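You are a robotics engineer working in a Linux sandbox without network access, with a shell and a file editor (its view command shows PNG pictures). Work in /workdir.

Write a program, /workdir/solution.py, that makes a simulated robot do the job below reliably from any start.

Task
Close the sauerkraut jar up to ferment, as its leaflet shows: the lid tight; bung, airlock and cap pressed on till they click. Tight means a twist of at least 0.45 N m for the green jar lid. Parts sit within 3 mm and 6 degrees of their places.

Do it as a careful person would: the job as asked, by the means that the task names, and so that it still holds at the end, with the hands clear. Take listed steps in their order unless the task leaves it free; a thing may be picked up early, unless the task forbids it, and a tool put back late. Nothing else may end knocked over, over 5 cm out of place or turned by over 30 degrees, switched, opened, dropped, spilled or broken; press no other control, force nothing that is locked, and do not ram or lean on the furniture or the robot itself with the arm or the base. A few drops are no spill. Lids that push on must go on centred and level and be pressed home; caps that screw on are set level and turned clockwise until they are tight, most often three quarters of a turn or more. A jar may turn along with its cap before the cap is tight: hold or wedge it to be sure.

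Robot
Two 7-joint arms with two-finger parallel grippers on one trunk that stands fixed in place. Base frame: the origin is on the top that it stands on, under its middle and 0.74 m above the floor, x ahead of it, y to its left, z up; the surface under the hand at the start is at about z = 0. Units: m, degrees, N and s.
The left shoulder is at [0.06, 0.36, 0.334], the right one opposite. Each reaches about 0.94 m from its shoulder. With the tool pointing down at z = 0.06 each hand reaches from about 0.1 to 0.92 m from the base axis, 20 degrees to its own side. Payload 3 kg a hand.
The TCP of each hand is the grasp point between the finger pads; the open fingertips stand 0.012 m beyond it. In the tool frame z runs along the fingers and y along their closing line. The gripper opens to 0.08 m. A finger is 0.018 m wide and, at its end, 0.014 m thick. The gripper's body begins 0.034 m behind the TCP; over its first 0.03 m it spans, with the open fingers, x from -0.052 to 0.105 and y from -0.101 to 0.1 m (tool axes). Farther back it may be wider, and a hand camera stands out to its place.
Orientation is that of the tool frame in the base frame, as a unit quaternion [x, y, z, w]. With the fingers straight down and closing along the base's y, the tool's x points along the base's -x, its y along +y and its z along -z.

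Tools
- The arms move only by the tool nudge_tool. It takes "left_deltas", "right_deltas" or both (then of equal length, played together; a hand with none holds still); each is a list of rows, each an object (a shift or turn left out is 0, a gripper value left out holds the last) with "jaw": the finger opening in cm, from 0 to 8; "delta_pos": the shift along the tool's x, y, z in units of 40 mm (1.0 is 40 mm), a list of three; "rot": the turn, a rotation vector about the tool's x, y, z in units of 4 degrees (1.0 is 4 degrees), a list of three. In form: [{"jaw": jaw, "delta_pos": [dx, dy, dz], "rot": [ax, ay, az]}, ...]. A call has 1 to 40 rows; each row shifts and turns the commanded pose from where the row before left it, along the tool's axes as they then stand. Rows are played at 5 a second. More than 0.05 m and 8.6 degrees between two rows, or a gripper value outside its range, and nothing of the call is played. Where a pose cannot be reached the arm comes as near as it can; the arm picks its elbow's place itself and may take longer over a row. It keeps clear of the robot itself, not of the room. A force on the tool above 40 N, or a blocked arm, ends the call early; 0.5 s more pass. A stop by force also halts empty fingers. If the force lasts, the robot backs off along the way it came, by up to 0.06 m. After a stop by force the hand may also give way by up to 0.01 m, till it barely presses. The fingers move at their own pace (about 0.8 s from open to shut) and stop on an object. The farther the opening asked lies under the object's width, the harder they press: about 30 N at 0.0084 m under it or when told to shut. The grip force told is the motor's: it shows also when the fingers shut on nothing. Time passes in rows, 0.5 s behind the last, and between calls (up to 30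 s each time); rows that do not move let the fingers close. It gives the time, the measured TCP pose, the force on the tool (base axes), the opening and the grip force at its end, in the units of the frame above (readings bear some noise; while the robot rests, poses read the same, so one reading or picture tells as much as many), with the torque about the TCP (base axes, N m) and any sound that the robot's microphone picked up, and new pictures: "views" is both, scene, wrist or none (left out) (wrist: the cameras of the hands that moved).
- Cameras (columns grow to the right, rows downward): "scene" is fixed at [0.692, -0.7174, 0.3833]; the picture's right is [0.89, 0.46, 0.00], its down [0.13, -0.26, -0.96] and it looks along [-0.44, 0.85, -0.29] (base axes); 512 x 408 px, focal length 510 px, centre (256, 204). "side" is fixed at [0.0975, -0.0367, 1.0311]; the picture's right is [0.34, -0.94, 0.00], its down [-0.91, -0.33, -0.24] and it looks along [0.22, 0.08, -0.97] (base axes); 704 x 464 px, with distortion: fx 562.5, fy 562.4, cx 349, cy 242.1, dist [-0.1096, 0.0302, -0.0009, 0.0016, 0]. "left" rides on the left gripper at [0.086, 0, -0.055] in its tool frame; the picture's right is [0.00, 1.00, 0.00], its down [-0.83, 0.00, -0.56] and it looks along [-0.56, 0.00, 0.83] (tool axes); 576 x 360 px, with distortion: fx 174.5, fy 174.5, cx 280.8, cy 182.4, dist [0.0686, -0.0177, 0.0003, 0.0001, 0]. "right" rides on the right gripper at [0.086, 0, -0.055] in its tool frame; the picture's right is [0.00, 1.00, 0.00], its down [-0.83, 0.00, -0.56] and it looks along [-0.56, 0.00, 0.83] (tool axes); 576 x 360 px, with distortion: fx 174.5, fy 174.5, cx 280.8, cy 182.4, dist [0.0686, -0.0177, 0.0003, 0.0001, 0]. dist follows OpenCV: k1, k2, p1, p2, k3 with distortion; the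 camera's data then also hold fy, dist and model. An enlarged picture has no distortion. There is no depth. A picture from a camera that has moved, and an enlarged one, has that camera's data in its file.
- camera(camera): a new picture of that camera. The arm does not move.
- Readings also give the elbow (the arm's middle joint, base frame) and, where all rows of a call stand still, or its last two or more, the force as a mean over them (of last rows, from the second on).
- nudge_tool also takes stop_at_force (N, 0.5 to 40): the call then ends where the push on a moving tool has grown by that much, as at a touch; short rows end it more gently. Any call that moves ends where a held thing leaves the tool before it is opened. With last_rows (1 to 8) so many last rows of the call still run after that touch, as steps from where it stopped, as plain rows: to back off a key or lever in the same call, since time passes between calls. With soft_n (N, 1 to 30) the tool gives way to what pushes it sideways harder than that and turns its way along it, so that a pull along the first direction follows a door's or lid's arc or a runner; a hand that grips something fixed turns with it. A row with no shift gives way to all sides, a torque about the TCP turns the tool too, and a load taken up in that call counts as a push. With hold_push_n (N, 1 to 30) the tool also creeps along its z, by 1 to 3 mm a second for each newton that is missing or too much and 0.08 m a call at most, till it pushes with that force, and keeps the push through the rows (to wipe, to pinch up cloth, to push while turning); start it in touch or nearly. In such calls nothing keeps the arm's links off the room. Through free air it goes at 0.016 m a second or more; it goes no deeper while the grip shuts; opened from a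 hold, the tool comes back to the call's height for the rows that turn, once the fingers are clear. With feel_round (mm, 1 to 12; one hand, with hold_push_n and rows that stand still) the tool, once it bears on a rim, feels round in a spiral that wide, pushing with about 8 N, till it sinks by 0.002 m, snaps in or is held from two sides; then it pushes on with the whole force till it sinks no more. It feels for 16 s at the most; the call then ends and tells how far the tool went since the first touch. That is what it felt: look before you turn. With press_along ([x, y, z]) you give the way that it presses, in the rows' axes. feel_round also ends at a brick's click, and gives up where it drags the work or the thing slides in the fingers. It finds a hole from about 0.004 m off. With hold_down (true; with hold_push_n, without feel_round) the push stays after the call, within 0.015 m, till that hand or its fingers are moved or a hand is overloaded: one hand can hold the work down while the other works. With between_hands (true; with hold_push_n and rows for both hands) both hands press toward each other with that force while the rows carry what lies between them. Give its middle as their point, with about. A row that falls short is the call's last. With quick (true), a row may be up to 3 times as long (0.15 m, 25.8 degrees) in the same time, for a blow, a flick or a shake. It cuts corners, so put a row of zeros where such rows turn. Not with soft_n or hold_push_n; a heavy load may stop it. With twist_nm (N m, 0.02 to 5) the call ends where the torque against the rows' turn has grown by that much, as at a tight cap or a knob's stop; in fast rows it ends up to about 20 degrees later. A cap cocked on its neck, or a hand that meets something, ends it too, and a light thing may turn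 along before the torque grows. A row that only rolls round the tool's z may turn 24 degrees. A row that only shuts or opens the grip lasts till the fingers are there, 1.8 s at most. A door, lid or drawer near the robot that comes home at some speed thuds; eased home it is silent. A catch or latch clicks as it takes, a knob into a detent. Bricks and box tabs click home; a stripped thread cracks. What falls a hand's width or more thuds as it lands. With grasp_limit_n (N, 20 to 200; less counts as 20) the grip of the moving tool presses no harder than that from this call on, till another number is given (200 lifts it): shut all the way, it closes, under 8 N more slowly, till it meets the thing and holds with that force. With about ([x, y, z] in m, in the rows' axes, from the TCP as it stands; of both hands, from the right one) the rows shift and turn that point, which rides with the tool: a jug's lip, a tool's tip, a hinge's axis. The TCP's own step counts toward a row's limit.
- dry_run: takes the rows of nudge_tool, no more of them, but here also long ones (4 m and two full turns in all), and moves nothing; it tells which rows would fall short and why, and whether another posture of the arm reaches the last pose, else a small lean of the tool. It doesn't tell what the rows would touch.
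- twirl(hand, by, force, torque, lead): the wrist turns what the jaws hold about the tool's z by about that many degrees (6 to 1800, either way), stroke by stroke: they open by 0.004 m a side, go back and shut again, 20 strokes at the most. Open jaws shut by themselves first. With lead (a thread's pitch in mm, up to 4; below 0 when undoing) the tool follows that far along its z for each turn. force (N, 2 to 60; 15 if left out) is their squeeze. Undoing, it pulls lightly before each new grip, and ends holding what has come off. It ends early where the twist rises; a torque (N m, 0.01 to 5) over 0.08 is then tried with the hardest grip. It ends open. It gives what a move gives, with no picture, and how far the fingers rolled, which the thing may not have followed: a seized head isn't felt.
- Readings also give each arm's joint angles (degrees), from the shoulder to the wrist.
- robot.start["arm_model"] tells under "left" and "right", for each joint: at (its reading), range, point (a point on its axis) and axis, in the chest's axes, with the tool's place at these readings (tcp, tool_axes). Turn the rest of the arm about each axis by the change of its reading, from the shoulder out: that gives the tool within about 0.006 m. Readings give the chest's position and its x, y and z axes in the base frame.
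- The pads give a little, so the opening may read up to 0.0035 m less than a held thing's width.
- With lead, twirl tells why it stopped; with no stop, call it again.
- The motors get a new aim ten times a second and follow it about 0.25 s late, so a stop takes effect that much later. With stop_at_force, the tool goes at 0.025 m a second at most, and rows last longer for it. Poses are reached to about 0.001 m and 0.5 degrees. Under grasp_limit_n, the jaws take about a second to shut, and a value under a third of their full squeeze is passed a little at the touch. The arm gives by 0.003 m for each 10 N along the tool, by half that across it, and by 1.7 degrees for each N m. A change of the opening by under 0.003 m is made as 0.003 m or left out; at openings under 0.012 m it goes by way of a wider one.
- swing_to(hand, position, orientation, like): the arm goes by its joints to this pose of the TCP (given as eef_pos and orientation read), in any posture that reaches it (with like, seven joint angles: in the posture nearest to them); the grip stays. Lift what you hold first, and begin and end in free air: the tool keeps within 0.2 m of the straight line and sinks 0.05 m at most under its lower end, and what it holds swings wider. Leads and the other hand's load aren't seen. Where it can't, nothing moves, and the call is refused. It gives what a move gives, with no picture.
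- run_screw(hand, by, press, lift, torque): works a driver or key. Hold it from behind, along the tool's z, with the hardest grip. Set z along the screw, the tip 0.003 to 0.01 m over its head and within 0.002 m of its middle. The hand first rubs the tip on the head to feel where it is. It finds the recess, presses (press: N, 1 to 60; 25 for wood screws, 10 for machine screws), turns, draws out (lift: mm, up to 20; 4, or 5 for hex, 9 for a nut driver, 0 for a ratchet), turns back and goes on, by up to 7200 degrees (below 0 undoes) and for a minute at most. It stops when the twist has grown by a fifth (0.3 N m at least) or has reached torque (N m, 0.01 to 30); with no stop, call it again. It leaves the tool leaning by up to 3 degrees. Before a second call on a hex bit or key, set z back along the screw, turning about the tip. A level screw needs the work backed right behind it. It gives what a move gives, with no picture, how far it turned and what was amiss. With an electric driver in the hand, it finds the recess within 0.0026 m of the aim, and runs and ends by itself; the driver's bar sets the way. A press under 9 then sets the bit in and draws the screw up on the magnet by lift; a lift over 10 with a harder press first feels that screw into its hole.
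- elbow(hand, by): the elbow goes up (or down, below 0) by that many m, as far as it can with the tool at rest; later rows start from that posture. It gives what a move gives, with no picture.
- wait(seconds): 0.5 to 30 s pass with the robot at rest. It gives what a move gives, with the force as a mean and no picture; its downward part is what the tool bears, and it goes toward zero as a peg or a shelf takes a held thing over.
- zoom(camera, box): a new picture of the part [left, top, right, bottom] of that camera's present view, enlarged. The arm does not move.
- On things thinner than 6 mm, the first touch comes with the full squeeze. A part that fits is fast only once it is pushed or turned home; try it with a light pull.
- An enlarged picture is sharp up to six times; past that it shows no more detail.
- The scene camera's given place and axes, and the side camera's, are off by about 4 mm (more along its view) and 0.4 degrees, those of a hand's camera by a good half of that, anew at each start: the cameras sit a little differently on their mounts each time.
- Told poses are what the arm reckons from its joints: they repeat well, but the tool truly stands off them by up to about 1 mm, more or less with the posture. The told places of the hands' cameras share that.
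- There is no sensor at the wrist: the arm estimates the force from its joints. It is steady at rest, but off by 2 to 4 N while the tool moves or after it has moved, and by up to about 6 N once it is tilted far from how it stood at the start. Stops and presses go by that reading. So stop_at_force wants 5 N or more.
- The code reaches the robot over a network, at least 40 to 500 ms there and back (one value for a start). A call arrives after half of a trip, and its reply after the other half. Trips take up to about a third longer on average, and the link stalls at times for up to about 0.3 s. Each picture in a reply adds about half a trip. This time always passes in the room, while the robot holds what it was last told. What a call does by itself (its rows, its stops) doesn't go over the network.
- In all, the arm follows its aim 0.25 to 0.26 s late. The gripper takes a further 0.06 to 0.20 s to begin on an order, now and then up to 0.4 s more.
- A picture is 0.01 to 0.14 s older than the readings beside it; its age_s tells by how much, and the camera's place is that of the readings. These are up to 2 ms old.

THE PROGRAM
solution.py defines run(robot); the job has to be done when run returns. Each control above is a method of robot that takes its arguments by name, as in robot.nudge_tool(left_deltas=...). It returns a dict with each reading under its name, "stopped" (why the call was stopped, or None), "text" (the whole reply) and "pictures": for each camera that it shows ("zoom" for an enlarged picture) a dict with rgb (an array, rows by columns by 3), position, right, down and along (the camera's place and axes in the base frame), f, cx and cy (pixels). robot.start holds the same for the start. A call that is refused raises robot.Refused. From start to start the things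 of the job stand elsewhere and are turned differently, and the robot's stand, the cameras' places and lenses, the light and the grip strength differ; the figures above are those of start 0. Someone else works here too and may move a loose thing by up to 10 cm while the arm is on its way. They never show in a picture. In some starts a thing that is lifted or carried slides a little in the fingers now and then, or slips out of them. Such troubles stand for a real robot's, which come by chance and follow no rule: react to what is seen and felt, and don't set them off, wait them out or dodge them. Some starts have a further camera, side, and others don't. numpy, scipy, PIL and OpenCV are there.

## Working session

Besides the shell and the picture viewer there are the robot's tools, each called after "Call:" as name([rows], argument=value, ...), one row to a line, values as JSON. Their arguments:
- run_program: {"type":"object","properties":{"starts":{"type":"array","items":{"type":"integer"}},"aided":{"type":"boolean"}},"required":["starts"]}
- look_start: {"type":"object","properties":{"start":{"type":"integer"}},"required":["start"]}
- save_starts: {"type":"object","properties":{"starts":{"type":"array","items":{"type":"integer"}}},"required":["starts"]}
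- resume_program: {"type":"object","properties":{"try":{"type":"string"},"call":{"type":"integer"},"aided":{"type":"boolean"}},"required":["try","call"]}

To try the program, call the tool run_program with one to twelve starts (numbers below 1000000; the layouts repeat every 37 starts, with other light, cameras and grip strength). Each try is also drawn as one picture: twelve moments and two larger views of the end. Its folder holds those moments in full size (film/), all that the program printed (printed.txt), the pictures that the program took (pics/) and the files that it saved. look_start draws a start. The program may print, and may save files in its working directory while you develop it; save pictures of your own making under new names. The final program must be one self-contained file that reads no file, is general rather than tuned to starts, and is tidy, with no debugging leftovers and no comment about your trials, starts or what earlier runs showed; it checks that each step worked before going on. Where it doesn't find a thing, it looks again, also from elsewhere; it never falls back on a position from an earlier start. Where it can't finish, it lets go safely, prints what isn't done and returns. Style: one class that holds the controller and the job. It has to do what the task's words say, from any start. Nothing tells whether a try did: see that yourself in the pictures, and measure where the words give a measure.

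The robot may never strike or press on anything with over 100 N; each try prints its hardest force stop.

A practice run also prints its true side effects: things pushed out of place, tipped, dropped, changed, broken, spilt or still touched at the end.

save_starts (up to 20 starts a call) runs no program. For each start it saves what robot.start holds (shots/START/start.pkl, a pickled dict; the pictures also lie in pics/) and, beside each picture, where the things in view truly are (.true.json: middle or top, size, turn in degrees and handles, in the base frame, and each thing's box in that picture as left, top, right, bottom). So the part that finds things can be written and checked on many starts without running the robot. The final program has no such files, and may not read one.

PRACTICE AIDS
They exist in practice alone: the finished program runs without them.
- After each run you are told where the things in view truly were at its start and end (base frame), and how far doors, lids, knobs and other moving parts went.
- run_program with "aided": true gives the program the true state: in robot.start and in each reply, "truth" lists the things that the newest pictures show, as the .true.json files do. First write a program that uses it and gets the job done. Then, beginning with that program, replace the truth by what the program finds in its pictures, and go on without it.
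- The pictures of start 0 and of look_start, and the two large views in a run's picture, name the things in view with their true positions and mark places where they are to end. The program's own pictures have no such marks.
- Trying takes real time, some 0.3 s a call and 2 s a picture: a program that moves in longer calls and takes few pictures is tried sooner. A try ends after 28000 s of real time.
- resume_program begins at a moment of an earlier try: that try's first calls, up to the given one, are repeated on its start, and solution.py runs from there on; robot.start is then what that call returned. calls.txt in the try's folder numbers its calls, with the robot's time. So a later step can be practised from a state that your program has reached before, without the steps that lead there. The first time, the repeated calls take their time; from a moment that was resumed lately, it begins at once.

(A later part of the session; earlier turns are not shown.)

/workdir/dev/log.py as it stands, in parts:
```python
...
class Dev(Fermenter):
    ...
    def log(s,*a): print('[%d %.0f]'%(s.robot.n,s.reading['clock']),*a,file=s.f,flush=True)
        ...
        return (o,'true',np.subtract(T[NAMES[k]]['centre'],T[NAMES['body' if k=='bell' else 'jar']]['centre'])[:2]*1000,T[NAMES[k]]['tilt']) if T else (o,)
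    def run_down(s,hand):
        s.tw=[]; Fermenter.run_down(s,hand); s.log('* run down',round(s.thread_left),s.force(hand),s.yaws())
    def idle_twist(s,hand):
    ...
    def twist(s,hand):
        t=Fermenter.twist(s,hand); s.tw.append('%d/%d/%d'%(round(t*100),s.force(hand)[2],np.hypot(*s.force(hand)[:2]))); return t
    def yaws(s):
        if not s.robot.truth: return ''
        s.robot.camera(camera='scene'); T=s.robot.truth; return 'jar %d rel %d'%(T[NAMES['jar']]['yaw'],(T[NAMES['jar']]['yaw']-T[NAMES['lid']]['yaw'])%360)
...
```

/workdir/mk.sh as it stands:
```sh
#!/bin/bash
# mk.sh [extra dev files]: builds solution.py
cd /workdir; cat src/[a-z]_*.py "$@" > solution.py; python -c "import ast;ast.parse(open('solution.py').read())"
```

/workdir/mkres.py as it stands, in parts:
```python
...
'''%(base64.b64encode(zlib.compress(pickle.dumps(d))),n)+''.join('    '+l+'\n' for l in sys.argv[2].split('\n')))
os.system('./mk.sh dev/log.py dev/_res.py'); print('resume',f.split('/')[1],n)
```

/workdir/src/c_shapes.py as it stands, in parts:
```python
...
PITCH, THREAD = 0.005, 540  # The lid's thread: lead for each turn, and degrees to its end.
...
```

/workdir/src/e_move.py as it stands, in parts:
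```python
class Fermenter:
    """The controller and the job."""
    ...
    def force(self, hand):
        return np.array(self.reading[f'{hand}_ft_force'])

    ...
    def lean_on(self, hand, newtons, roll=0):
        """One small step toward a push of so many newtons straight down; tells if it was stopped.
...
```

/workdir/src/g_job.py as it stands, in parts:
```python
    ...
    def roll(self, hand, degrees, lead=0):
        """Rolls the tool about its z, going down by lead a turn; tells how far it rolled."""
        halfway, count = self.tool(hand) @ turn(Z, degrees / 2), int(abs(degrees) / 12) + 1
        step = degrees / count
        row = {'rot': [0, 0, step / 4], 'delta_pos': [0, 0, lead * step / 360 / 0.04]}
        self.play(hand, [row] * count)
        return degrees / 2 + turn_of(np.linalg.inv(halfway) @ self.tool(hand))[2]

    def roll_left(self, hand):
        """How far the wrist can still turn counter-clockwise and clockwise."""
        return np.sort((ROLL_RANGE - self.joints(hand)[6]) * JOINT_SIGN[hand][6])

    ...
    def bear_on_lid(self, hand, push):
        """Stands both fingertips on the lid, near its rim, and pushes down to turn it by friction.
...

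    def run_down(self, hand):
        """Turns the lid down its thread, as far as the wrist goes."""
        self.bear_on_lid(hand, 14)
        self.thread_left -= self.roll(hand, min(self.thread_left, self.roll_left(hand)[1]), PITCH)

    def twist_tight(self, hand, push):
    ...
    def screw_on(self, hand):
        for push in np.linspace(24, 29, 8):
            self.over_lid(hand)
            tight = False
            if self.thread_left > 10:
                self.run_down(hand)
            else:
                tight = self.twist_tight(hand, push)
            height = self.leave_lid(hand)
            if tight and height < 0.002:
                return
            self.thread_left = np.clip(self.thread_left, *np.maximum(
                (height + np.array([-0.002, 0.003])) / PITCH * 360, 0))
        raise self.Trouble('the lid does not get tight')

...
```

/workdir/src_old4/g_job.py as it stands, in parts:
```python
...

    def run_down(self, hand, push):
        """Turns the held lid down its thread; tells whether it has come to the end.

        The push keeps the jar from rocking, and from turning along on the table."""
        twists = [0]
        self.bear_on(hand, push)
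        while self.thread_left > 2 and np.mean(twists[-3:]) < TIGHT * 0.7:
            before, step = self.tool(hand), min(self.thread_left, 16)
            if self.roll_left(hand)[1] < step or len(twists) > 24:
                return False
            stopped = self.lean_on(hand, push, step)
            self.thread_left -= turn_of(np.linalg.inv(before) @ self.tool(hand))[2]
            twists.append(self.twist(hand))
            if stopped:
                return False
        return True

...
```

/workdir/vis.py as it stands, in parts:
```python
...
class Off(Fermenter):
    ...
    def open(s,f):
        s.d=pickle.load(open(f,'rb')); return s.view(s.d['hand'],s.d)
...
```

Call:
run_program(starts=[130,134,161,163,169,129,12,1,17,22,11,5], aided=true)

```text
start 130: the program ran to its end; ended at 689 s after 491 calls; force stops 0; side effects: none; picture: runs/101_start130/film.png
truly, at the start (base frame, m): sauerkraut jar middle [0.262, 0.002, 0.059], turned -32.0 degrees; cabbage guard middle [0.2, 0.288, 0.027], turned 78.0 degrees; stoneware weight middle [0.185, 0.164, 0.024], turned 115.0 degrees; jar seal middle [0.361, 0.335, 0.015], turned -65.0 degrees; airlock bell middle [0.275, -0.084, 0.01], turned -5.0 degrees; green jar lid middle [0.359, 0.169, 0.028], turned -91.0 degrees; rubber bung middle [0.383, -0.145, 0.022], turned 61.0 degrees; airlock body middle [0.377, -0.339, 0.018], turned -161.0 degrees; airlock cap middle [0.256, -0.197, 0.016], turned -55.0 degrees; fermenting jar leaflet middle [0.558, 0.045, 0.133], turned -87.0 degrees; jar parts board middle [0.299, 0.229, 0.005], turned -91.0 degrees; airlock board middle [0.305, -0.188, 0.017], turned -91.0 degrees
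truly, at the end (base frame, m): sauerkraut jar middle [0.262, 0.002, 0.059], turned -34.0 degrees; cabbage guard middle [0.262, 0.002, 0.097], turned 89.0 degrees; stoneware weight middle [0.263, 0.002, 0.098], turned 99.0 degrees; jar seal middle [0.262, 0.002, 0.117], turned -55.0 degrees; airlock bell middle [0.262, 0.002, 0.182], turned -55.0 degrees; green jar lid middle [0.262, 0.002, 0.123], turned 45.0 degrees; rubber bung middle [0.262, 0.002, 0.141], turned 86.0 degrees; airlock body middle [0.262, 0.002, 0.172], turned 86.0 degrees; airlock cap middle [0.262, 0.002, 0.207], turned 54.0 degrees
[]

start 134: the program ran to its end; ended at 758 s after 433 calls; force stops 0; side effects: none; picture: runs/101_start134/film.png
truly, at the start (base frame, m): sauerkraut jar middle [0.238, 0.002, 0.059], turned -141.0 degrees; cabbage guard middle [0.213, 0.358, 0.027], turned 171.0 degrees; stoneware weight middle [0.18, 0.164, 0.021], turned -1.0 degrees; jar seal middle [0.379, 0.386, 0.012], turned -164.0 degrees; airlock bell middle [0.338, -0.287, 0.01], turned 177.0 degrees; green jar lid middle [0.391, 0.245, 0.028], turned -119.0 degrees; rubber bung middle [0.212, -0.148, 0.013], turned -179.0 degrees; airlock body middle [0.332, -0.17, 0.027], turned -124.0 degrees; airlock cap middle [0.392, -0.22, 0.013], turned 77.0 degrees; fermenting jar leaflet middle [0.583, -0.011, 0.133], turned -90.0 degrees; jar parts board middle [0.32, 0.239, 0.005], turned -93.0 degrees; airlock board middle [0.305, -0.19, 0.017], turned -90.0 degrees
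truly, at the end (base frame, m): sauerkraut jar middle [0.238, 0.001, 0.059], turned -143.0 degrees; cabbage guard middle [0.238, 0.001, 0.097], turned 130.0 degrees; stoneware weight middle [0.238, 0.001, 0.098], turned -18.0 degrees; jar seal middle [0.238, 0.002, 0.117], turned -176.0 degrees; airlock bell middle [0.238, 0.001, 0.182], turned 20.0 degrees; green jar lid middle [0.238, 0.001, 0.123], turned -5.0 degrees; rubber bung middle [0.238, 0.001, 0.141], turned -2.0 degrees; airlock body middle [0.238, 0.001, 0.172], turned -73.0 degrees; airlock cap middle [0.238, 0.001, 0.207], turned 96.0 degrees
[]

start 161: the program ran to its end; ended at 641 s after 410 calls; force stops 0; side effects: none; picture: runs/101_start161/film.png
truly, at the start (base frame, m): sauerkraut jar middle [0.324, 0.007, 0.059], turned -73.0 degrees; cabbage guard middle [0.254, 0.306, 0.027], turned 98.0 degrees; stoneware weight middle [0.245, 0.188, 0.024], turned -90.0 degrees; jar seal middle [0.419, 0.308, 0.015], turned -158.0 degrees; airlock bell middle [0.396, -0.284, 0.018], turned -19.0 degrees; green jar lid middle [0.351, 0.164, 0.028], turned 170.0 degrees; rubber bung middle [0.262, -0.125, 0.011], turned 47.0 degrees; airlock body middle [0.485, -0.084, 0.018], turned -127.0 degrees; airlock cap middle [0.291, -0.184, 0.016], turned -137.0 degrees; fermenting jar leaflet middle [0.613, 0.012, 0.133], turned -86.0 degrees; airlock board middle [0.355, -0.19, 0.017], turned -90.0 degrees; jar parts board middle [0.335, 0.233, 0.005], turned -93.0 degrees
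truly, at the end (base frame, m): sauerkraut jar middle [0.325, 0.007, 0.059], turned -73.0 degrees; cabbage guard middle [0.324, 0.007, 0.097], turned 141.0 degrees; stoneware weight middle [0.325, 0.007, 0.098], turned -55.0 degrees; jar seal middle [0.326, 0.007, 0.117], turned 170.0 degrees; airlock bell middle [0.325, 0.007, 0.182], turned 3.0 degrees; green jar lid middle [0.325, 0.007, 0.123], turned -21.0 degrees; rubber bung middle [0.325, 0.007, 0.141], turned 17.0 degrees; airlock body middle [0.325, 0.007, 0.172], turned 123.0 degrees; airlock cap middle [0.325, 0.007, 0.207], turned 25.0 degrees
[]

start 163: the program ran to its end; ended at 765 s after 457 calls; force stops 0; side effects: none; picture: runs/101_start163/film.png
truly, at the start (base frame, m): sauerkraut jar middle [0.347, 0.014, 0.059], turned 92.0 degrees; cabbage guard middle [0.255, 0.278, 0.027], turned 151.0 degrees; stoneware weight middle [0.305, 0.163, 0.024], turned -90.0 degrees; jar seal middle [0.46, 0.302, 0.015], turned 85.0 degrees; airlock bell middle [0.306, -0.098, 0.018], turned -109.0 degrees; green jar lid middle [0.43, 0.165, 0.028], turned -90.0 degrees; rubber bung middle [0.375, -0.195, 0.022], turned 24.0 degrees; airlock body middle [0.427, -0.078, 0.018], turned -151.0 degrees; airlock cap middle [0.291, -0.218, 0.016], turned -12.0 degrees; fermenting jar leaflet middle [0.625, 0.052, 0.133], turned -90.0 degrees; airlock board middle [0.363, -0.213, 0.017], turned -77.0 degrees
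truly, at the end (base frame, m): sauerkraut jar middle [0.347, 0.013, 0.059], turned 91.0 degrees; cabbage guard middle [0.347, 0.013, 0.097], turned 171.0 degrees; stoneware weight middle [0.347, 0.013, 0.098], turned -105.0 degrees; jar seal middle [0.347, 0.012, 0.117], turned 65.0 degrees; airlock bell middle [0.347, 0.014, 0.182], turned -117.0 degrees; green jar lid middle [0.347, 0.013, 0.123], turned 55.0 degrees; rubber bung middle [0.347, 0.013, 0.142], turned 43.0 degrees; airlock body middle [0.347, 0.013, 0.172], turned -168.0 degrees; airlock cap middle [0.347, 0.013, 0.207], turned 104.0 degrees
['the fingers did not close on the weight']

start 169: the program ran to its end; ended at 763 s after 519 calls; force stops 0; side effects: none; picture: runs/101_start169/film.png
truly, at the start (base frame, m): sauerkraut jar middle [0.324, -0.002, 0.059], turned 117.0 degrees; cabbage guard middle [0.265, 0.324, 0.027], turned -99.0 degrees; stoneware weight middle [0.248, 0.176, 0.022], turned 137.0 degrees; jar seal middle [0.429, 0.336, 0.015], turned 130.0 degrees; airlock bell middle [0.37, -0.176, 0.027], turned -58.0 degrees; green jar lid middle [0.443, 0.172, 0.028], turned -87.0 degrees; rubber bung middle [0.448, -0.064, 0.013], turned -69.0 degrees; airlock body middle [0.368, -0.293, 0.018], turned -100.0 degrees; airlock cap middle [0.281, -0.119, 0.013], turned -150.0 degrees; fermenting jar leaflet middle [0.629, 0.022, 0.133], turned -92.0 degrees; airlock board middle [0.364, -0.184, 0.017], turned -94.0 degrees; jar parts board middle [0.38, 0.229, 0.005], turned -87.0 degrees
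truly, at the end (base frame, m): sauerkraut jar middle [0.324, -0.002, 0.059], turned 116.0 degrees; cabbage guard middle [0.324, -0.003, 0.097], turned -74.0 degrees; stoneware weight middle [0.324, -0.003, 0.098], turned 47.0 degrees; jar seal middle [0.324, -0.002, 0.117], turned 69.0 degrees; airlock bell middle [0.324, -0.003, 0.182], turned -14.0 degrees; green jar lid middle [0.324, -0.002, 0.123], turned 34.0 degrees; rubber bung middle [0.324, -0.002, 0.141], turned -36.0 degrees; airlock body middle [0.324, -0.002, 0.172], turned 102.0 degrees; airlock cap middle [0.324, -0.002, 0.207], turned -77.0 degrees
['the lid is not where it was', 'the body has slipped out of the fingers', 'the body finds no seat', 'the body finds no seat', 'the body finds no seat']

start 129: the program ran to its end; ended at 609 s after 443 calls; force stops 0; side effects: none; picture: runs/101_start129/film.png
truly, at the start (base frame, m): sauerkraut jar middle [0.239, 0.053, 0.059], turned 84.0 degrees; cabbage guard middle [0.192, 0.386, 0.027], turned 38.0 degrees; stoneware weight middle [0.214, 0.223, 0.024], turned 132.0 degrees; jar seal middle [0.308, 0.41, 0.015], turned -62.0 degrees; airlock bell middle [0.265, -0.079, 0.027], turned -41.0 degrees; green jar lid middle [0.36, 0.257, 0.028], turned -74.0 degrees; rubber bung middle [0.227, -0.134, 0.022], turned 173.0 degrees; airlock body middle [0.36, -0.133, 0.027], turned 45.0 degrees; airlock cap middle [0.257, -0.183, 0.016], turned -80.0 degrees; fermenting jar leaflet middle [0.572, 0.03, 0.133], turned -93.0 degrees; airlock board middle [0.292, -0.135, 0.017], turned -80.0 degrees
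truly, at the end (base frame, m): sauerkraut jar middle [0.239, 0.053, 0.059], turned 83.0 degrees; cabbage guard middle [0.239, 0.053, 0.097], turned 17.0 degrees; stoneware weight middle [0.238, 0.052, 0.098], turned 125.0 degrees; jar seal middle [0.239, 0.052, 0.117], turned -51.0 degrees; airlock bell middle [0.24, 0.054, 0.182], turned -26.0 degrees; green jar lid middle [0.239, 0.053, 0.123], turned 87.0 degrees; rubber bung middle [0.239, 0.053, 0.141], turned -25.0 degrees; airlock body middle [0.239, 0.053, 0.172], turned -6.0 degrees; airlock cap middle [0.239, 0.053, 0.207], turned 37.0 degrees
['the weight has slipped out of the fingers']

start 12: the program ran to its end; ended at 555 s after 428 calls; force stops 0; side effects: none; picture: runs/101_start12/film.png
truly, at the start (base frame, m): sauerkraut jar middle [0.339, 0.093, 0.059], turned -172.0 degrees; cabbage guard middle [0.258, 0.445, 0.027], turned -177.0 degrees; stoneware weight middle [0.223, 0.28, 0.02], turned 54.0 degrees; jar seal middle [0.467, 0.471, 0.012], turned -43.0 degrees; airlock bell middle [0.421, -0.194, 0.018], turned 72.0 degrees; green jar lid middle [0.417, 0.321, 0.028], turned -180.0 degrees; rubber bung middle [0.33, -0.011, 0.022], turned 26.0 degrees; airlock body middle [0.399, -0.091, 0.027], turned -77.0 degrees; airlock cap middle [0.271, -0.02, 0.012], turned -178.0 degrees; fermenting jar leaflet middle [0.627, 0.033, 0.133], turned -92.0 degrees; airlock board middle [0.355, -0.09, 0.017], turned -90.0 degrees; jar parts board middle [0.366, 0.325, 0.005], turned -91.0 degrees
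truly, at the end (base frame, m): sauerkraut jar middle [0.339, 0.092, 0.059], turned 179.0 degrees; cabbage guard middle [0.338, 0.092, 0.097], turned 159.0 degrees; stoneware weight middle [0.338, 0.091, 0.098], turned 68.0 degrees; jar seal middle [0.339, 0.091, 0.117], turned -105.0 degrees; airlock bell middle [0.339, 0.092, 0.182], turned 135.0 degrees; green jar lid middle [0.339, 0.092, 0.123], turned -29.0 degrees; rubber bung middle [0.339, 0.092, 0.141], turned 12.0 degrees; airlock body middle [0.339, 0.092, 0.172], turned -14.0 degrees; airlock cap middle [0.339, 0.092, 0.207], turned 96.0 degrees
[]

start 1: the program ran to its end; ended at 539 s after 419 calls; force stops 0; side effects: none; picture: runs/101_start1/film.png
truly, at the start (base frame, m): sauerkraut jar middle [0.284, 0.055, 0.059], turned 57.0 degrees; cabbage guard middle [0.196, 0.396, 0.027], turned 123.0 degrees; stoneware weight middle [0.227, 0.227, 0.024], turned -106.0 degrees; jar seal middle [0.318, 0.462, 0.011], turned -14.0 degrees; airlock bell middle [0.264, -0.099, 0.027], turned -46.0 degrees; green jar lid middle [0.369, 0.242, 0.028], turned -88.0 degrees; rubber bung middle [0.394, -0.231, 0.013], turned 81.0 degrees; airlock body middle [0.361, -0.117, 0.027], turned -62.0 degrees; airlock cap middle [0.221, -0.205, 0.013], turned 57.0 degrees; fermenting jar leaflet middle [0.566, 0.097, 0.133], turned -93.0 degrees; airlock board middle [0.305, -0.14, 0.017], turned -90.0 degrees
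truly, at the end (base frame, m): sauerkraut jar middle [0.288, 0.055, 0.059], turned 52.0 degrees; cabbage guard middle [0.288, 0.055, 0.097], turned 65.0 degrees; stoneware weight middle [0.287, 0.056, 0.098], turned -111.0 degrees; jar seal middle [0.288, 0.054, 0.117], turned -89.0 degrees; airlock bell middle [0.288, 0.055, 0.182], turned -29.0 degrees; green jar lid middle [0.288, 0.055, 0.123], turned 74.0 degrees; rubber bung middle [0.288, 0.055, 0.141], turned 139.0 degrees; airlock body middle [0.288, 0.055, 0.172], turned -80.0 degrees; airlock cap middle [0.288, 0.055, 0.207], turned 10.0 degrees
['the lid has slipped out of the fingers', 'the jar is not where it was']

start 17: the program ran to its end; ended at 636 s after 397 calls; force stops 0; side effects: none; picture: runs/101_start17/film.png
truly, at the start (base frame, m): sauerkraut jar middle [0.326, 0.082, 0.059], turned 95.0 degrees; cabbage guard middle [0.236, 0.407, 0.025], turned 42.0 degrees; stoneware weight middle [0.278, 0.29, 0.024], turned -28.0 degrees; jar seal middle [0.424, 0.457, 0.015], turned 117.0 degrees; airlock bell middle [0.286, -0.019, 0.027], turned -48.0 degrees; green jar lid middle [0.426, 0.289, 0.028], turned -93.0 degrees; rubber bung middle [0.262, -0.083, 0.013], turned -98.0 degrees; airlock body middle [0.354, -0.055, 0.027], turned 40.0 degrees; airlock cap middle [0.323, -0.161, 0.016], turned 12.0 degrees; fermenting jar leaflet middle [0.628, 0.211, 0.133], turned -90.0 degrees; jar parts board middle [0.369, 0.352, 0.005], turned -93.0 degrees; airlock board middle [0.355, -0.09, 0.017], turned -90.0 degrees
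truly, at the end (base frame, m): sauerkraut jar middle [0.326, 0.082, 0.059], turned 94.0 degrees; cabbage guard middle [0.326, 0.082, 0.097], turned -22.0 degrees; stoneware weight middle [0.326, 0.081, 0.098], turned -24.0 degrees; jar seal middle [0.327, 0.081, 0.117], turned 67.0 degrees; airlock bell middle [0.326, 0.082, 0.182], turned -50.0 degrees; green jar lid middle [0.326, 0.082, 0.123], turned 75.0 degrees; rubber bung middle [0.326, 0.082, 0.141], turned -85.0 degrees; airlock body middle [0.326, 0.082, 0.172], turned -39.0 degrees; airlock cap middle [0.326, 0.081, 0.207], turned 66.0 degrees
[]

start 22: the program ran to its end; ended at 655 s after 426 calls; force stops 0; side effects: none; picture: runs/101_start22/film.png
truly, at the start (base frame, m): sauerkraut jar middle [0.396, -0.013, 0.059], turned -119.0 degrees; cabbage guard middle [0.238, 0.363, 0.025], turned -164.0 degrees; stoneware weight middle [0.262, 0.208, 0.024], turned 29.0 degrees; jar seal middle [0.466, 0.338, 0.013], turned -35.0 degrees; airlock bell middle [0.324, -0.284, 0.01], turned -4.0 degrees; green jar lid middle [0.4, 0.158, 0.028], turned -99.0 degrees; rubber bung middle [0.352, -0.124, 0.022], turned 177.0 degrees; airlock body middle [0.432, -0.21, 0.026], turned -141.0 degrees; airlock cap middle [0.301, -0.202, 0.016], turned 121.0 degrees; fermenting jar leaflet middle [0.609, 0.023, 0.133], turned -90.0 degrees; airlock board middle [0.354, -0.185, 0.017], turned -89.0 degrees; jar parts board middle [0.35, 0.226, 0.005], turned -99.0 degrees
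truly, at the end (base frame, m): sauerkraut jar middle [0.395, -0.014, 0.059], turned -122.0 degrees; cabbage guard middle [0.396, -0.013, 0.097], turned 72.0 degrees; stoneware weight middle [0.395, -0.013, 0.098], turned 34.0 degrees; jar seal middle [0.396, -0.013, 0.117], turned -87.0 degrees; airlock bell middle [0.396, -0.013, 0.182], turned 176.0 degrees; green jar lid middle [0.395, -0.014, 0.123], turned 67.0 degrees; rubber bung middle [0.395, -0.014, 0.141], turned 158.0 degrees; airlock body middle [0.395, -0.014, 0.172], turned -90.0 degrees; airlock cap middle [0.395, -0.014, 0.207], turned -110.0 degrees
[]

start 11: the program ran to its end; ended at 652 s after 440 calls; force stops 0; side effects: none; picture: runs/101_start11/film.png
truly, at the start (base frame, m): sauerkraut jar middle [0.339, -0.033, 0.059], turned 88.0 degrees; cabbage guard middle [0.314, 0.269, 0.027], turned 113.0 degrees; stoneware weight middle [0.182, 0.184, 0.021], turned -32.0 degrees; jar seal middle [0.43, 0.302, 0.013], turned -8.0 degrees; airlock bell middle [0.345, -0.23, 0.027], turned 98.0 degrees; green jar lid middle [0.389, 0.136, 0.028], turned -84.0 degrees; rubber bung middle [0.212, -0.22, 0.022], turned 178.0 degrees; airlock body middle [0.25, -0.074, 0.018], turned -62.0 degrees; airlock cap middle [0.25, -0.284, 0.016], turned -97.0 degrees; fermenting jar leaflet middle [0.59, -0.058, 0.133], turned -89.0 degrees; airlock board middle [0.274, -0.249, 0.017], turned -94.0 degrees
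truly, at the end (base frame, m): sauerkraut jar middle [0.34, -0.033, 0.059], turned 86.0 degrees; cabbage guard middle [0.339, -0.033, 0.097], turned -103.0 degrees; stoneware weight middle [0.339, -0.033, 0.098], turned 11.0 degrees; jar seal middle [0.34, -0.033, 0.117], turned -47.0 degrees; airlock bell middle [0.34, -0.033, 0.182], turned -24.0 degrees; green jar lid middle [0.34, -0.033, 0.123], turned 75.0 degrees; rubber bung middle [0.34, -0.033, 0.141], turned 147.0 degrees; airlock body middle [0.34, -0.033, 0.172], turned 166.0 degrees; airlock cap middle [0.34, -0.033, 0.207], turned -123.0 degrees
[]

start 5: the program ran to its end; ended at 804 s after 439 calls; force stops 0; side effects: none; picture: runs/101_start5/film.png
truly, at the start (base frame, m): sauerkraut jar middle [0.341, 0.025, 0.059], turned -91.0 degrees; cabbage guard middle [0.258, 0.362, 0.027], turned 163.0 degrees; stoneware weight middle [0.242, 0.204, 0.024], turned 170.0 degrees; jar seal middle [0.418, 0.346, 0.015], turned -23.0 degrees; airlock bell middle [0.422, -0.288, 0.01], turned -3.0 degrees; green jar lid middle [0.405, 0.168, 0.028], turned -96.0 degrees; rubber bung middle [0.442, -0.097, 0.013], turned 112.0 degrees; airlock body middle [0.277, -0.09, 0.018], turned 101.0 degrees; airlock cap middle [0.269, -0.237, 0.014], turned 132.0 degrees; airlock board middle [0.355, -0.19, 0.017], turned -90.0 degrees; fermenting jar leaflet middle [0.623, -0.027, 0.133], turned -89.0 degrees; jar parts board middle [0.352, 0.234, 0.005], turned -96.0 degrees
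truly, at the end (base frame, m): sauerkraut jar middle [0.342, 0.025, 0.059], turned -93.0 degrees; cabbage guard middle [0.342, 0.025, 0.097], turned 133.0 degrees; stoneware weight middle [0.342, 0.024, 0.098], turned -147.0 degrees; jar seal middle [0.342, 0.024, 0.117], turned -51.0 degrees; airlock bell middle [0.341, 0.025, 0.182], turned -172.0 degrees; green jar lid middle [0.342, 0.025, 0.123], turned 84.0 degrees; rubber bung middle [0.342, 0.025, 0.141], turned 124.0 degrees; airlock body middle [0.342, 0.025, 0.172], turned 125.0 degrees; airlock cap middle [0.342, 0.025, 0.207], turned 94.0 degrees
[]
```

```bash
cd /workdir && ./sm 101 260 | grep -v "TWIST idle"; grep -H "GUARD" runs/101*/log.txt | cut -c1-100
```

```text
## 101_start1
[143 188] * TROUBLE Trouble('the lid has slipped out of the fingers') 
[211 273] !! MOVED jar [0.284, 0.055, 0.059] 0 -> [0.288, 0.055, 0.059] 0
[211 273] !! MOVED guard [0.284, 0.055, 0.097] 0 -> [0.288, 0.055, 0.097] 0
[226 292] * TROUBLE Trouble('the jar is not where it was') 
[260 323] * TWIST True 7 6/24/2 8/23/2 6/23/2 6/23/2 41/22/1 56/22/0 76/22/1 z 139.0 jar 52 rel 338
[419 539] FINAL guard [ 0  0 97] t0 weight [-1  1 98] t0 seal [  0  -1 117] t0 lid [  0   0 123] t0 bung [  0   0 141] t0 body [  0   0 172] t0 bell [  0   0 182] t0 cap [  0   0 207] t0
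## 101_start11
[239 318] * TWIST True 11 31/24/0 28/24/1 29/24/1 29/24/1 39/24/0 29/27/1 34/23/0 47/26/2 53/26/2 75/25/1 78/25/1 z 139.5 jar 87 rel 12
[296 397] * LAY ANEW body
[312 459] !! MOVED body [0.451, -0.38, 0.024] 91 -> [0.453, -0.378, 0.018] 90
[374 559]    refused swing_to right [ 46.3  -1.1 -15.5 145.2 -58.   19.3 -45.5] it found no way there; nothing moved
[439 652] FINAL guard [-1  0 97] t0 weight [-1  0 98] t0 seal [  0   0 117] t0 lid [  0   0 123] t0 bung [  0   0 141] t0 body [  0   0 172] t0 bell [  0   0 182] t0 cap [  0   0 207] t0
## 101_start12
[72 82] * centred guard [-0.3  0.1  0.1] true [0. 0.] 0
[258 313] * TWIST True 16 13/23/2 9/23/2 28/26/3 28/25/2 47/24/0 53/24/2 58/23/1 48/24/4 54/26/1 51/24/5 37/23/2 47/25/2 44/25/2 50/26/2 54/26/1 53/23/1 z 139.2 jar 180 rel 208
[428 555] FINAL guard [-1  0 97] t0 weight [-1 -1 98] t0 seal [  0  -1 117] t0 lid [  0   0 123] t0 bung [  0   0 141] t0 body [  0   0 172] t0 bell [  0   0 182] t0 cap [  0   0 207] t0
## 101_start129
[87 116] * centred guard [-0.   0.2  0.3] true [0. 0.] 0
[100 140] * TROUBLE Trouble('the weight has slipped out of the fingers') 
[272 366] * TWIST True 6 -2/24/1 5/24/0 13/23/1 51/22/2 67/25/1 71/25/3 z 139.0 jar 83 rel 355
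[299 407] !! MOVED body [0.36, -0.133, 0.027] 90 -> [0.364, -0.13, 0.027] 91
[410 567]    refused swing_to right [  5.2   0.6  41.4 144.3  76.   17.2 -48.1] it found no way there; nothing moved
[442 608] FINAL guard [ 0  0 97] t0 weight [-1 -1 98] t0 seal [  0  -1 117] t0 lid [  0   0 123] t0 bung [  0   0 141] t0 body [  0   0 172] t0 bell [  1   1 182] t0 cap [  0   0 207] t0
## 101_start130
[153 195] * centred weight [1.  0.3 1. ] true [1. 0.] 0
[301 381] * TWIST True 7 21/24/1 11/25/0 24/25/1 54/24/0 71/24/0 92/27/0 86/24/0 z 139.1 jar -33 rel 282
[402 518] * LAY ANEW bell
[417 577] !! MOVED bell [0.301, -0.379, 0.02] 90 -> [0.286, -0.365, 0.01] 89
[491 688] FINAL guard [ 0  0 97] t0 weight [ 1  0 98] t0 seal [  0   0 117] t0 lid [  0   0 123] t0 bung [  0   0 141] t0 body [  0   0 172] t0 bell [  0   0 182] t0 cap [  0   0 207] t0
## 101_start134
[238 404] * TWIST True 7 18/23/1 24/23/1 48/24/1 61/27/3 70/25/2 81/23/1 84/26/1 z 140.0 jar -143 rel 222
[266 460]    refused swing_to right [ 23.5  -0.9  43.9 153.6  78.7  -0.7 -30.6] it found no way there; nothing moved
[267 463]    refused swing_to right [ 23.5  -0.9  43.9 153.6  78.7  -0.7 -30.6] it found no way there; nothing moved
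[389 681] * centred bell [-0.9 -0.3 -0.3] true [0. 0.] 0
[431 757] FINAL guard [ 0  0 97] t0 weight [ 0  0 98] t0 seal [  0   1 117] t0 lid [  0   0 123] t0 bung [  0   0 141] t0 body [  0   0 172] t0 bell [  0   0 182] t0 cap [  0   0 207] t0
## 101_start161
[237 358] * TWIST True 6 15/23/3 16/23/4 46/24/0 63/24/1 81/24/1 70/24/0 z 139.4 jar -73 rel 308
[374 588]    refused swing_to right [ 13.8   0.8  35.5 144.3  77.6  -2.9 -36.8] it found no way there; nothing moved
[375 590]    refused swing_to right [ 13.8   0.8  35.5 144.3  77.6  -2.9 -36.8] it found no way there; nothing moved
[408 640] FINAL guard [-1  0 97] t0 weight [ 0  0 98] t0 seal [  1   0 117] t0 lid [  0   0 123] t0 bung [  0   0 141] t0 body [  0   0 172] t0 bell [  0   0 182] t0 cap [  0   0 207] t0
## 101_start163
[74 116] * centred guard [-0.1 -0.2  0.1] true [ 0. -1.] 0
[82 132] !! MOVED weight [0.305, 0.163, 0.024] 0 -> [0.325, 0.251, 0.024] 0
[85 140] * TROUBLE Trouble('the fingers did not close on the weight') 
[137 232] * centred weight [-0.2  0.2  0.8] true [0. 0.] 0
[288 469] * TWIST True 10 26/25/2 19/25/2 23/24/0 23/24/0 29/23/1 33/23/0 46/26/2 56/23/3 67/25/1 82/26/1 z 139.5 jar 91 rel 36
[424 711]    refused swing_to right [  5.8  -6.1  36.8 145.9  97.3  -8.4 -56. ] it found no way there; nothing moved
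[456 764] FINAL guard [ 0  0 97] t0 weight [ 0  0 98] t0 seal [  0  -1 117] t0 lid [  0   0 123] t0 bung [  0   0 142] t0 body [  0   0 172] t0 bell [  0   1 182] t0 cap [  0   0 207] t0
## 101_start169
[75 98]    refused swing_to left [ 68.8   5.9 -26.1 148.7  66.1   6.3 -56.6] it found no way there; nothing moved
[137 177] !! MOVED lid [0.443, 0.172, 0.028] 0 -> [0.435, 0.195, 0.028] 0
[138 180] !! MOVED lid [0.435, 0.195, 0.028] 0 -> [0.41, 0.263, 0.028] 0
[139 181] * TROUBLE Trouble('the lid is not where it was') 
[253 323] * TWIST True 12 1/23/1 5/26/0 7/24/0 3/26/1 -1/24/1 6/25/2 9/23/2 29/26/1 41/26/0 46/24/1 56/23/3 66/26/3 z 138.6 jar 116 rel 81
[272 347] * LAY ANEW bung
[286 405] !! MOVED bung [0.381, -0.42, 0.031] 105 -> [0.366, -0.419, 0.011] 67
[346 497] * TROUBLE Trouble('the body has slipped out of the fingers') 
[371 540] * TROUBLE Trouble('the body finds no seat') 
[379 552] * TROUBLE Trouble('the body finds no seat') 
[387 565] * TROUBLE Trouble('the body finds no seat') 
[413 615]    refused swing_to right [ 70.2  22.4 -38.  134.3 -93.4  44.8 -85.3] it found no way there; nothing moved
[485 723]    refused swing_to right [ 34.2 -12.5  14.6 153.2  59.1   9.5 -56.6] it found no way there; nothing moved
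[516 762] FINAL guard [ 0 -1 97] t0 weight [ 0 -1 98] t0 seal [  0   0 117] t0 lid [  0   0 123] t0 bung [  0   0 141] t0 body [  0   0 172] t0 bell [  0  -1 182] t0 cap [  0   0 207] t0
## 101_start17
[232 364] * TWIST True 8 19/24/1 26/23/1 34/25/2 30/22/0 36/24/2 63/25/2 78/24/0 79/25/1 z 138.5 jar 94 rel 19
[397 636] FINAL guard [ 0  0 97] t0 weight [ 0 -1 98] t0 seal [  1  -1 117] t0 lid [  0   0 123] t0 bung [  0   0 141] t0 body [  0   0 172] t0 bell [  0   0 182] t0 cap [  0  -1 207] t0
## 101_start22
[249 372] * TWIST True 6 13/24/3 9/24/0 47/24/1 46/24/1 65/24/1 70/27/1 z 139.2 jar -122 rel 171
[361 552]    refused swing_to right [ -20.9    7.5   11.4  144.8  -85.6    3.2 -156.1] it found no way there; nothing moved
[394 609]    refused swing_to right [  7.7 -13.   36.5 142.4  72.3  10.9 -59.4] it found no way there; nothing moved
[424 654] FINAL guard [ 1  1 97] t0 weight [ 0  1 98] t0 seal [  1   1 117] t0 lid [  0   0 123] t0 bung [  0   0 141] t0 body [  0   0 172] t0 bell [  1   1 182] t0 cap [  0   0 207] t0
## 101_start5
[74 121] * centred guard [ 0.  -0.1  0.2] true [0. 0.] 0
[252 421] * TWIST True 12 28/23/2 28/26/3 21/21/1 24/24/1 26/25/1 19/25/2 28/25/1 46/25/1 45/25/1 58/24/2 83/25/1 78/24/1 z 139.2 jar -92 rel 183
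[309 523] * LAY ANEW body
[321 581] !! MOVED body [0.392, -0.413, 0.026] 89 -> [0.385, -0.422, 0.018] 91
[439 803] FINAL guard [ 0  0 97] t0 weight [ 0 -1 98] t0 seal [  0  -1 117] t0 lid [  0   0 123] t0 bung [  0   0 141] t0 body [  0   0 172] t0 bell [ -1   0 182] t0 cap [  0   0 207] t0
runs/101_start5/log.txt:[55 91] !! GUARD [-1. -2.]
runs/101_start5/log.txt:[67 112] !! GUARD [0. 0.]
```

```bash
cd /workdir && ./lg 101_start1 220 | sed -n '/=== add lid/,/=== add bung/p' | head -70; ./lg 101_start169 220 | sed -n '/=== add body/,/=== add bell/p'
```

```text
[132 171] === add lid
[135 174] v39 inspect lid OK sup 0.86 fill 0.74 at [368.8 242.9  27.5] tilt 0.2 err [-0.2  0.9 -0.5] 0 0.8s
[135 174] take lid left tcp [ 0.  -0.  35.4] tilt 0 open 0.0592 [  24.6   -7.5   -4.3  168.6   -1.9   19.1 -110. ]
[138 178] v40 take lid OK sup 0.90 fill 0.72 at [368.7 242.7  28.1] tilt 0.2 err [-0.3  0.7  0.1] 0 0.1s
[142 186]   shut 0.0462 36.6
[143 188] * TROUBLE Trouble('the lid has slipped out of the fingers') 
[144 189] === add lid
[147 192] v41 inspect lid OK sup 0.91 fill 0.63 at [370.  242.8  27.6] tilt 0.2 err [-0.   0.8 -0.4] 0 0.8s
[147 192] take lid left tcp [-0.   0.  35.4] tilt 0 open 0.0592 [  20.3   -7.4    0.5  168.4   -0.1   19.2 -140. ]
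[150 196] v42 take lid OK sup 0.89 fill 0.68 at [370.3 242.6  28.1] tilt 0.3 err [0.3 0.6 0.1] 0 0.1s
[154 203]   shut 0.0462 36.6
[155 205] held 0.0462 36.9
[159 208] v43 check_load lid OK sup 0.91 fill 0.61 at [284.5  55.3 170.2] tilt 0.6 err [0.5 0.3 0.2] 0 0.3s
[159 208]   in hand moved [ 0.2 -0.3  0.3] [ 0.2  0.  -0. ]
[160 208] v44 check_host jar OK sup 0.83 fill -0.74 at [284.5  55.7  58.9] tilt 0.5 err [ 0.5  0.7 -0.1] 0 0.1s
[163 214] * let go [0.4 9.5 0.3]
[169 219] v45 check_host jar OK sup 0.76 fill -0.78 at [283.7  55.8  58.6] tilt 0.7 err [-0.3  0.8 -0.4] 0 0.1s
[170 219] v46 seen_on_seat lid OK sup 0.89 fill 0.70 at [284.2  55.1 131.4] tilt 0.4 err [0.2 0.1 0.4] 0 0.1s
[170 219] * off seat lid True [0.3 8.4 0.5]
[177 231] * bear on lid 540 jar 57 rel 152
[184 238] * borne 1.3 [-1.7  1.9 14.2]
[186 244] * run down 234 [-2.   2.9 16.3] jar 57 rel 98
[194 251] v47 check_host jar OK sup 0.78 fill -0.82 at [284.2  54.6  59.8] tilt 0.4 err [ 0.2 -0.4  0.8] 0 0.1s
[195 251] v48 seen_on_seat lid OK sup 0.91 fill 0.77 at [284.2  54.2 127.1] tilt 0.3 err [ 0.2 -0.8  0.1] 0 0.1s
[195 251] * off seat lid True [0.1 2.9 0.7]
[203 265] * bear on lid 234 jar 57 rel 97
[210 273] * borne 1.1 [-0.8  0.8 13.6]
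[211 273] !! MOVED jar [0.284, 0.055, 0.059] 0 -> [0.288, 0.055, 0.059] 0
[211 273] !! MOVED guard [0.284, 0.055, 0.097] 0 -> [0.288, 0.055, 0.097] 0
[212 277] * run down 0 [ 2.7  6.8 16.9] jar 52 rel 327
[220 284] v49 check_host jar NO sup 0.60 fill -0.78 at [289.1  55.1  58.7] tilt 0.8 err [ 1.1  0.1 -0.3] 0 0.1s
[226 292] * TROUBLE Trouble('the jar is not where it was') 
[226 292] === add lid
[230 296] v52 check_host jar OK sup 0.84 fill -0.85 at [286.9  55.6  60. ] tilt 0.4 err [-1.1  0.6  1. ] 0 0.1s
[231 296] v53 seen_on_seat lid OK sup 0.88 fill 0.57 at [287.2  55.6 123.9] tilt 0.2 err [-0.8  0.6 -0.1] 0 0.2s
[231 296] * off seat lid True [ 0.1 -0.6  0.2]
[242 307] * TWIST idle -0.11 ['0', '0', '-3', '-8', '-15', '-10', '-17', '-12'] [ 48.7 -10.1   4.8 159.6   2.3  30.6  -6.7]
[243 307] * bear on lid 0 jar 52 rel 327
[252 316] * borne 1.1 [-2.   0.6 24.5]
[260 323] * TWIST True 7 6/24/2 8/23/2 6/23/2 6/23/2 41/22/1 56/22/0 76/22/1 z 139.0 jar 52 rel 338
[269 331] v54 check_host jar OK sup 0.94 fill -0.86 at [286.3  55.3  60.2] tilt 0.4 err [-1.7  0.3  1.2] 0 0.1s
[270 331] v55 seen_on_seat lid OK sup 0.89 fill 0.59 at [286.7  55.5 123.7] tilt 0.4 err [-1.3  0.5  0.7] 0 0.2s
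[270 331] * off seat lid True [ 0.1 -1.   0.1]
[270 331] now guard [ 0  0 97] t0 weight [-1  1 98] t0 lid [  0   0 123] t0
[270 331] === add bung
[330 470] === add body
[333 474] v68 inspect body OK sup 0.74 fill 0.86 at [ 367.  -293.2   17.8] tilt 89.7 err [-1.  -0.2 -0.2] 90 0.8s
[336 479] v69 check_host bung OK sup 0.89 fill 0.67 at [323.9  -3.3 142.7] tilt 0.1 err [-0.1 -1.3  0.7] 1 0.1s
[336 479] take body right tcp [-6.  -0.8 67. ] tilt -90 open 0.048 [ -28.5   18.2   52.   147.2  145.6  -25.6 -116. ]
[341 487] v70 take body OK sup 0.92 fill 0.85 at [ 368.5 -292.6   18.2] tilt 90.2 err [0.5 0.4 0.2] 90 0.1s
[345 495]   shut 0.0344 16.8
[346 497] * TROUBLE Trouble('the body has slipped out of the fingers') 
[348 500] === add body
[352 506] v71 inspect body OK sup 0.71 fill 0.83 at [ 330.5 -283.2   17.9] tilt 89.9 err [-25.5   4.8  -0.1] 90 0.9s
[352 506] take body right tcp [-6.   0.1 67. ] tilt 45 open 0.048 [ 23.2  14.3 -15.8 142.6  16.5  68.6   4. ]
[357 516] v72 take body OK sup 0.66 fill 0.69 at [ 332.2 -282.8   16.6] tilt 89.3 err [-23.8   5.2  -1.4] 90 0.1s
[361 524]   shut 0.0349 18.0
[362 525] held 0.0349 17.0
[367 533] v73 check_load body OK sup 0.65 fill 0.76 at [322.8  -2.7 219.2] tilt 2.4 err [ -1.2   0.3 -25.8] 179 0.3s
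[367 533]   in hand moved [1.  0.1 2.9] [ 1.   1.9 -1. ]
[368 533] v74 check_host bung OK sup 0.83 fill 0.56 at [323.9  -3.  142.7] tilt 0.3 err [-0.1 -1.   0.7] 1 0.1s
[371 540] * TROUBLE Trouble('the body finds no seat') 
[372 542] === add body
[375 544] v75 check_load body OK sup 0.56 fill 0.91 at [324.9  -3.9 222.1] tilt 1.1 err [ -1.1   0.1 -24.9] 179 0.3s
[375 544]   in hand moved [ 0.6 -0.3 -1.8] [-0.4 -0.9  0.4]
[376 544] v76 check_host bung OK sup 0.81 fill 0.58 at [323.5  -3.1 142.7] tilt 0.4 err [-0.5 -1.1  0.7] 1 0.1s
[379 552] * TROUBLE Trouble('the body finds no seat') 
[380 554] === add body
[383 557] v77 check_load body OK sup 0.60 fill 0.77 at [322.8  -3.3 221.4] tilt 1.1 err [ -0.2  -0.3 -24.6] 179 0.3s
[383 557]   in hand moved [ 0.1  0.  -0.3] [ 0.  -1.3 -0. ]
[384 557] v78 check_host bung OK sup 0.86 fill 0.56 at [323.6  -2.9 142.6] tilt 0.5 err [-0.4 -0.9  0.6] 1 0.1s
[387 565] * TROUBLE Trouble('the body finds no seat') 
[388 566] === add body
[392 580] * let go [ 329.1 -112.6   89.6]
[400 592] v79 inspect body OK sup 0.72 fill 0.83 at [ 318.8 -390.8   17.3] tilt 88.5 err [-1.2  0.2 -0.7] 90 0.8s
[403 598] v80 check_host bung OK sup 0.87 fill 0.68 at [323.7  -3.  142.9] tilt 0.6 err [-0.3 -1.   0.9] 1 0.1s
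[403 598] take body right tcp [ 0.  0. 67.] tilt -90 open 0.048 [  45.6   16.3  -58.4  153.9 -137.9  -23.2 -140. ]
[408 606] v81 take body OK sup 0.85 fill 0.87 at [ 320.9 -391.4   17.7] tilt 90.2 err [ 0.9 -0.4 -0.3] 90 0.1s
[412 614]   shut 0.0347 18.3
[413 615] held 0.0347 18.8
[413 615]    refused swing_to right [ 70.2  22.4 -38.  134.3 -93.4  44.8 -85.3] it found no way there; nothing moved
[419 624] v82 check_load body OK sup 0.89 fill 0.47 at [322.9  -2.6 221.5] tilt 1.7 err [-1.1  0.4 -0.5] 1 0.3s
[419 624]   in hand moved [-0.5  0.1 -0.3] [ 0.  -0.9  0.8]
[422 631]     right {'stop_at_force': 6} stopped in row 15  F F [3.5 1.1 1.3] T [-0.03, -0.09, 0.02] at [322.9  -3.  203.2]
[422 631] * let go [1.1 0.3 0.4]
[429 639] v83 check_host lid OK sup 0.82 fill 0.54 at [323.2  -1.6 123.6] tilt 0.2 err [-0.8  0.4  0.6] 0 0.1s
[430 639] v84 seen_on_seat body OK sup 0.96 fill 0.83 at [322.7  -2.3 173.3] tilt 0.7 err [-0.3  0.7  0.3] 1 0.1s
[430 639] * off seat body True [0.4 1.7 0.2]
[436 649]     right {}  ['heard: snap'] F [ 0.7  0.6 19.6] T [-0.08, 0.15, 0.13] at [323.   -1.7 221.1]
[436 649] * press [ 0.7  0.6 19.6] -0.0
[442 656] now guard [ 0 -1 97] t0 weight [ 0 -1 98] t0 body [  0   0 172] t0
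[442 656] === add bell
```

```bash
cd /workdir && for d in runs/101_*; do echo $d $(grep -E "bear on lid|borne|run down" $d/log.txt | sed 's/^\[[0-9 ]*\] \* //; s/bear on lid [0-9]*//' | tr '\n' '|'); done; echo; for d in runs/094_* runs/093_*; do echo $d $(grep -E "run down" $d/log.txt | sed 's/^\[[0-9 ]*\] \* //' | tr '\n' '|'); done
```

```text
runs/101_start1 jar 57 rel 152|borne 1.3 [-1.7 1.9 14.2]|run down 234 [-2. 2.9 16.3] jar 57 rel 98| jar 57 rel 97|borne 1.1 [-0.8 0.8 13.6]|run down 0 [ 2.7 6.8 16.9] jar 52 rel 327| jar 52 rel 327|borne 1.1 [-2. 0.6 24.5]|
runs/101_start11 jar 88 rel 186|borne 1.9 [-0.3 1.2 12.6]|run down 231 [ 0.6 0. 15.1] jar 88 rel 135| jar 88 rel 135|borne 1.8 [-0.3 1.1 12.7]|run down 0 [-2.1 -1.6 15.6] jar 88 rel 5| jar 88 rel 5|borne 1.8 [-2.7 2.5 25.4]|
runs/101_start12 jar -172 rel 22|borne 1.6 [ 0. 1.4 14.6]|run down 234 [-3.1 5. 17.9] jar -172 rel 328| jar -172 rel 328|borne 1.6 [ 0.2 1.1 13.6]|run down 0 [-4.1 5.3 17.7] jar -172 rel 202| jar -172 rel 202|borne 1.7 [-3.5 0.6 24. ]|
runs/101_start129 jar 85 rel 170|borne 1.6 [-0.7 2.9 12.3]|run down 235 [-3.3 5.2 14.5] jar 85 rel 114| jar 85 rel 114|borne 1.6 [-1.4 0.2 13.8]|run down 0 [-4.6 3. 17.6] jar 85 rel 350| jar 85 rel 350|borne 1.5 [-0.2 1.9 24.3]|
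runs/101_start130 jar -32 rel 95|borne 1.5 [-0.5 0.9 13.3]|run down 234 [ 0.2 3. 15.6] jar -32 rel 40| jar -32 rel 41|borne 1.5 [-1.3 -0.1 12.6]|run down 0 [-4.9 3.9 16.3] jar -32 rel 274| jar -32 rel 274|borne 1.8 [-2.8 2. 24.1]|
runs/101_start134 jar -141 rel 37|borne 1.7 [ 1.2 0.9 12.7]|run down 234 [-2.7 1.7 16.1] jar -141 rel 343| jar -141 rel 343|borne 1.7 [ 1.4 1.6 12.3]|run down 0 [-2.6 -1.3 14.2] jar -141 rel 216| jar -141 rel 216|borne 1.8 [-0.6 2.3 25.1]|
runs/101_start161 jar -73 rel 122|borne 1.8 [-0.2 -0.8 12.2]|run down 234 [-2.1 0.7 14.7] jar -73 rel 68| jar -73 rel 67|borne 1.6 [-2.9 0.1 13.1]|run down 0 [-5.7 -2.3 16.2] jar -73 rel 301| jar -73 rel 301|borne 1.6 [-2.4 2.4 23.5]|
runs/101_start163 jar 92 rel 210|borne 1.9 [-1.2 0.2 12.8]|run down 234 [-0.3 8.2 18.6] jar 92 rel 154| jar 92 rel 154|borne 1.7 [-0.8 0.7 13.2]|run down 0 [-2.8 1. 15.6] jar 92 rel 29| jar 92 rel 29|borne 1.9 [-2. 1. 25.]|
runs/101_start169 jar 117 rel 255|borne 1.9 [-1.1 1.1 12.1]|run down 238 [-2.9 2.8 16.2] jar 117 rel 196| jar 117 rel 196|borne 1.7 [-2. 2.7 12.4]|run down 0 [-3. 0.8 15. ] jar 117 rel 64| jar 117 rel 64|borne 1.3 [-1.9 1.9 25.1]|
runs/101_start17 jar 95 rel 193|borne 1.7 [-0.1 0.5 13.5]|run down 236 [-3.1 -0.7 14.7] jar 95 rel 136| jar 95 rel 136|borne 1.5 [ 1.3 1.6 13.1]|run down 0 [-4.8 3. 14.2] jar 95 rel 12| jar 95 rel 12|borne 1.8 [-1.6 3.1 23.9]|
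runs/101_start22 jar -120 rel 346|borne 1.8 [-0.3 2.3 12.2]|run down 232 [ 0.3 2.4 17.8] jar -120 rel 293| jar -120 rel 293|borne 2.3 [-0.4 0.7 13.7]|run down 0 [-0.2 5.2 17.9] jar -120 rel 165| jar -120 rel 165|borne 1.9 [ 0.1 1.9 24.8]|
runs/101_start5 jar -91 rel 358|borne 1.8 [ 0.1 2. 12.2]|run down 234 [-2.1 2. 18.3] jar -91 rel 301| jar -91 rel 301|borne 1.6 [-1. 0.7 13.3]|run down 0 [-1.8 1.3 17.5] jar -91 rel 175| jar -91 rel 175|borne 1.7 [-2. 3.2 24.8]|

runs/094_start129 run down 236 [ 1.2 -1.4 13.1]|run down 1 [ 2.8 5.6 14.4]|
runs/094_start130 run down 232 [-4.3 6.1 15.1]|run down 1 [0.7 2.8 9.4]|
runs/094_start134 run down 235 [ 0.4 1.9 12.2]|run down 0 [-5.2 0.6 12.9]|
runs/094_start15 run down 234 [ 0.3 3.6 12.9]|run down 0 [-0.9 2.7 17.2]|
runs/094_start26 run down 234 [-1.7 3. 16.8]|run down 0 [ 0.5 1.9 12.8]|
runs/094_start42 run down 236 [-1.6 2.9 12.3]|run down 0 [2.1 1.6 8.7]|
runs/093_start130 run down 233 [-1.8 -0.4 13.7]|run down 0 [-1.7 -0.3 12.2]|
runs/093_start134 run down 232 [ 0.7 1.6 12.7]|run down 0 [-2.2 0.9 10.4]|
runs/093_start15 run down 233 [-0.3 5.2 15.9]|run down 0 [-4.3 1.8 14.6]|
runs/093_start26 run down 236 [-1.4 2.1 13.2]|run down 0 [ 0.1 2.2 14.2]|
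```

```bash
cd /workdir && python - <<'EOF'
p='src/g_job.py'; s=open(p).read()
def rep(a,b):
    global s
    assert s.count(a)==1,(a,s.count(a)); s=s.replace(a,b)
rep('''        """Turns the lid down its thread, as far as the wrist goes."""
        self.bear_on_lid(hand, 14)
        self.thread_left -= self.roll(hand, min(self.thread_left, self.roll_left(hand)[1]), PITCH)
''','''        """Turns the lid down its thread as far as the wrist goes, giving way between short rolls."""
        self.bear_on_lid(hand, push)
        for _ in range(10):
            stroke = min(self.thread_left, self.roll_left(hand)[1], 35)
            if stroke < 4:
                return
            self.thread_left -= self.roll(hand, stroke, PITCH)
            if self.reading['stopped'] or self.lean_on(hand, push):
                return
''')
rep("def run_down(self, hand):","def run_down(self, hand, push):")
rep("                self.run_down(hand)\n","                self.run_down(hand, 0.6 * push)\n")
open(p,'w').write(s)
p='dev/log.py'; s=open(p).read()
rep("""    def run_down(s,hand):
        s.tw=[]; Fermenter.run_down(s,hand); s.log('* run down',round(s.thread_left),s.force(hand),s.yaws())""","""    def roll(s,hand,d,lead=0):
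        r=Fermenter.roll(s,hand,d,lead)
        if lead: s.twist(hand)
        return r
    def run_down(s,hand,push):
        s.tw=[]; Fermenter.run_down(s,hand,push); s.log('* run down',round(s.thread_left),' '.join(s.tw),s.yaws())""")
open(p,'w').write(s)
EOF
./mk.sh dev/log.py; awk 'length>100' src/*.py
```

```text
        """Turns the lid down its thread as far as the wrist goes, giving way between short rolls."""
```

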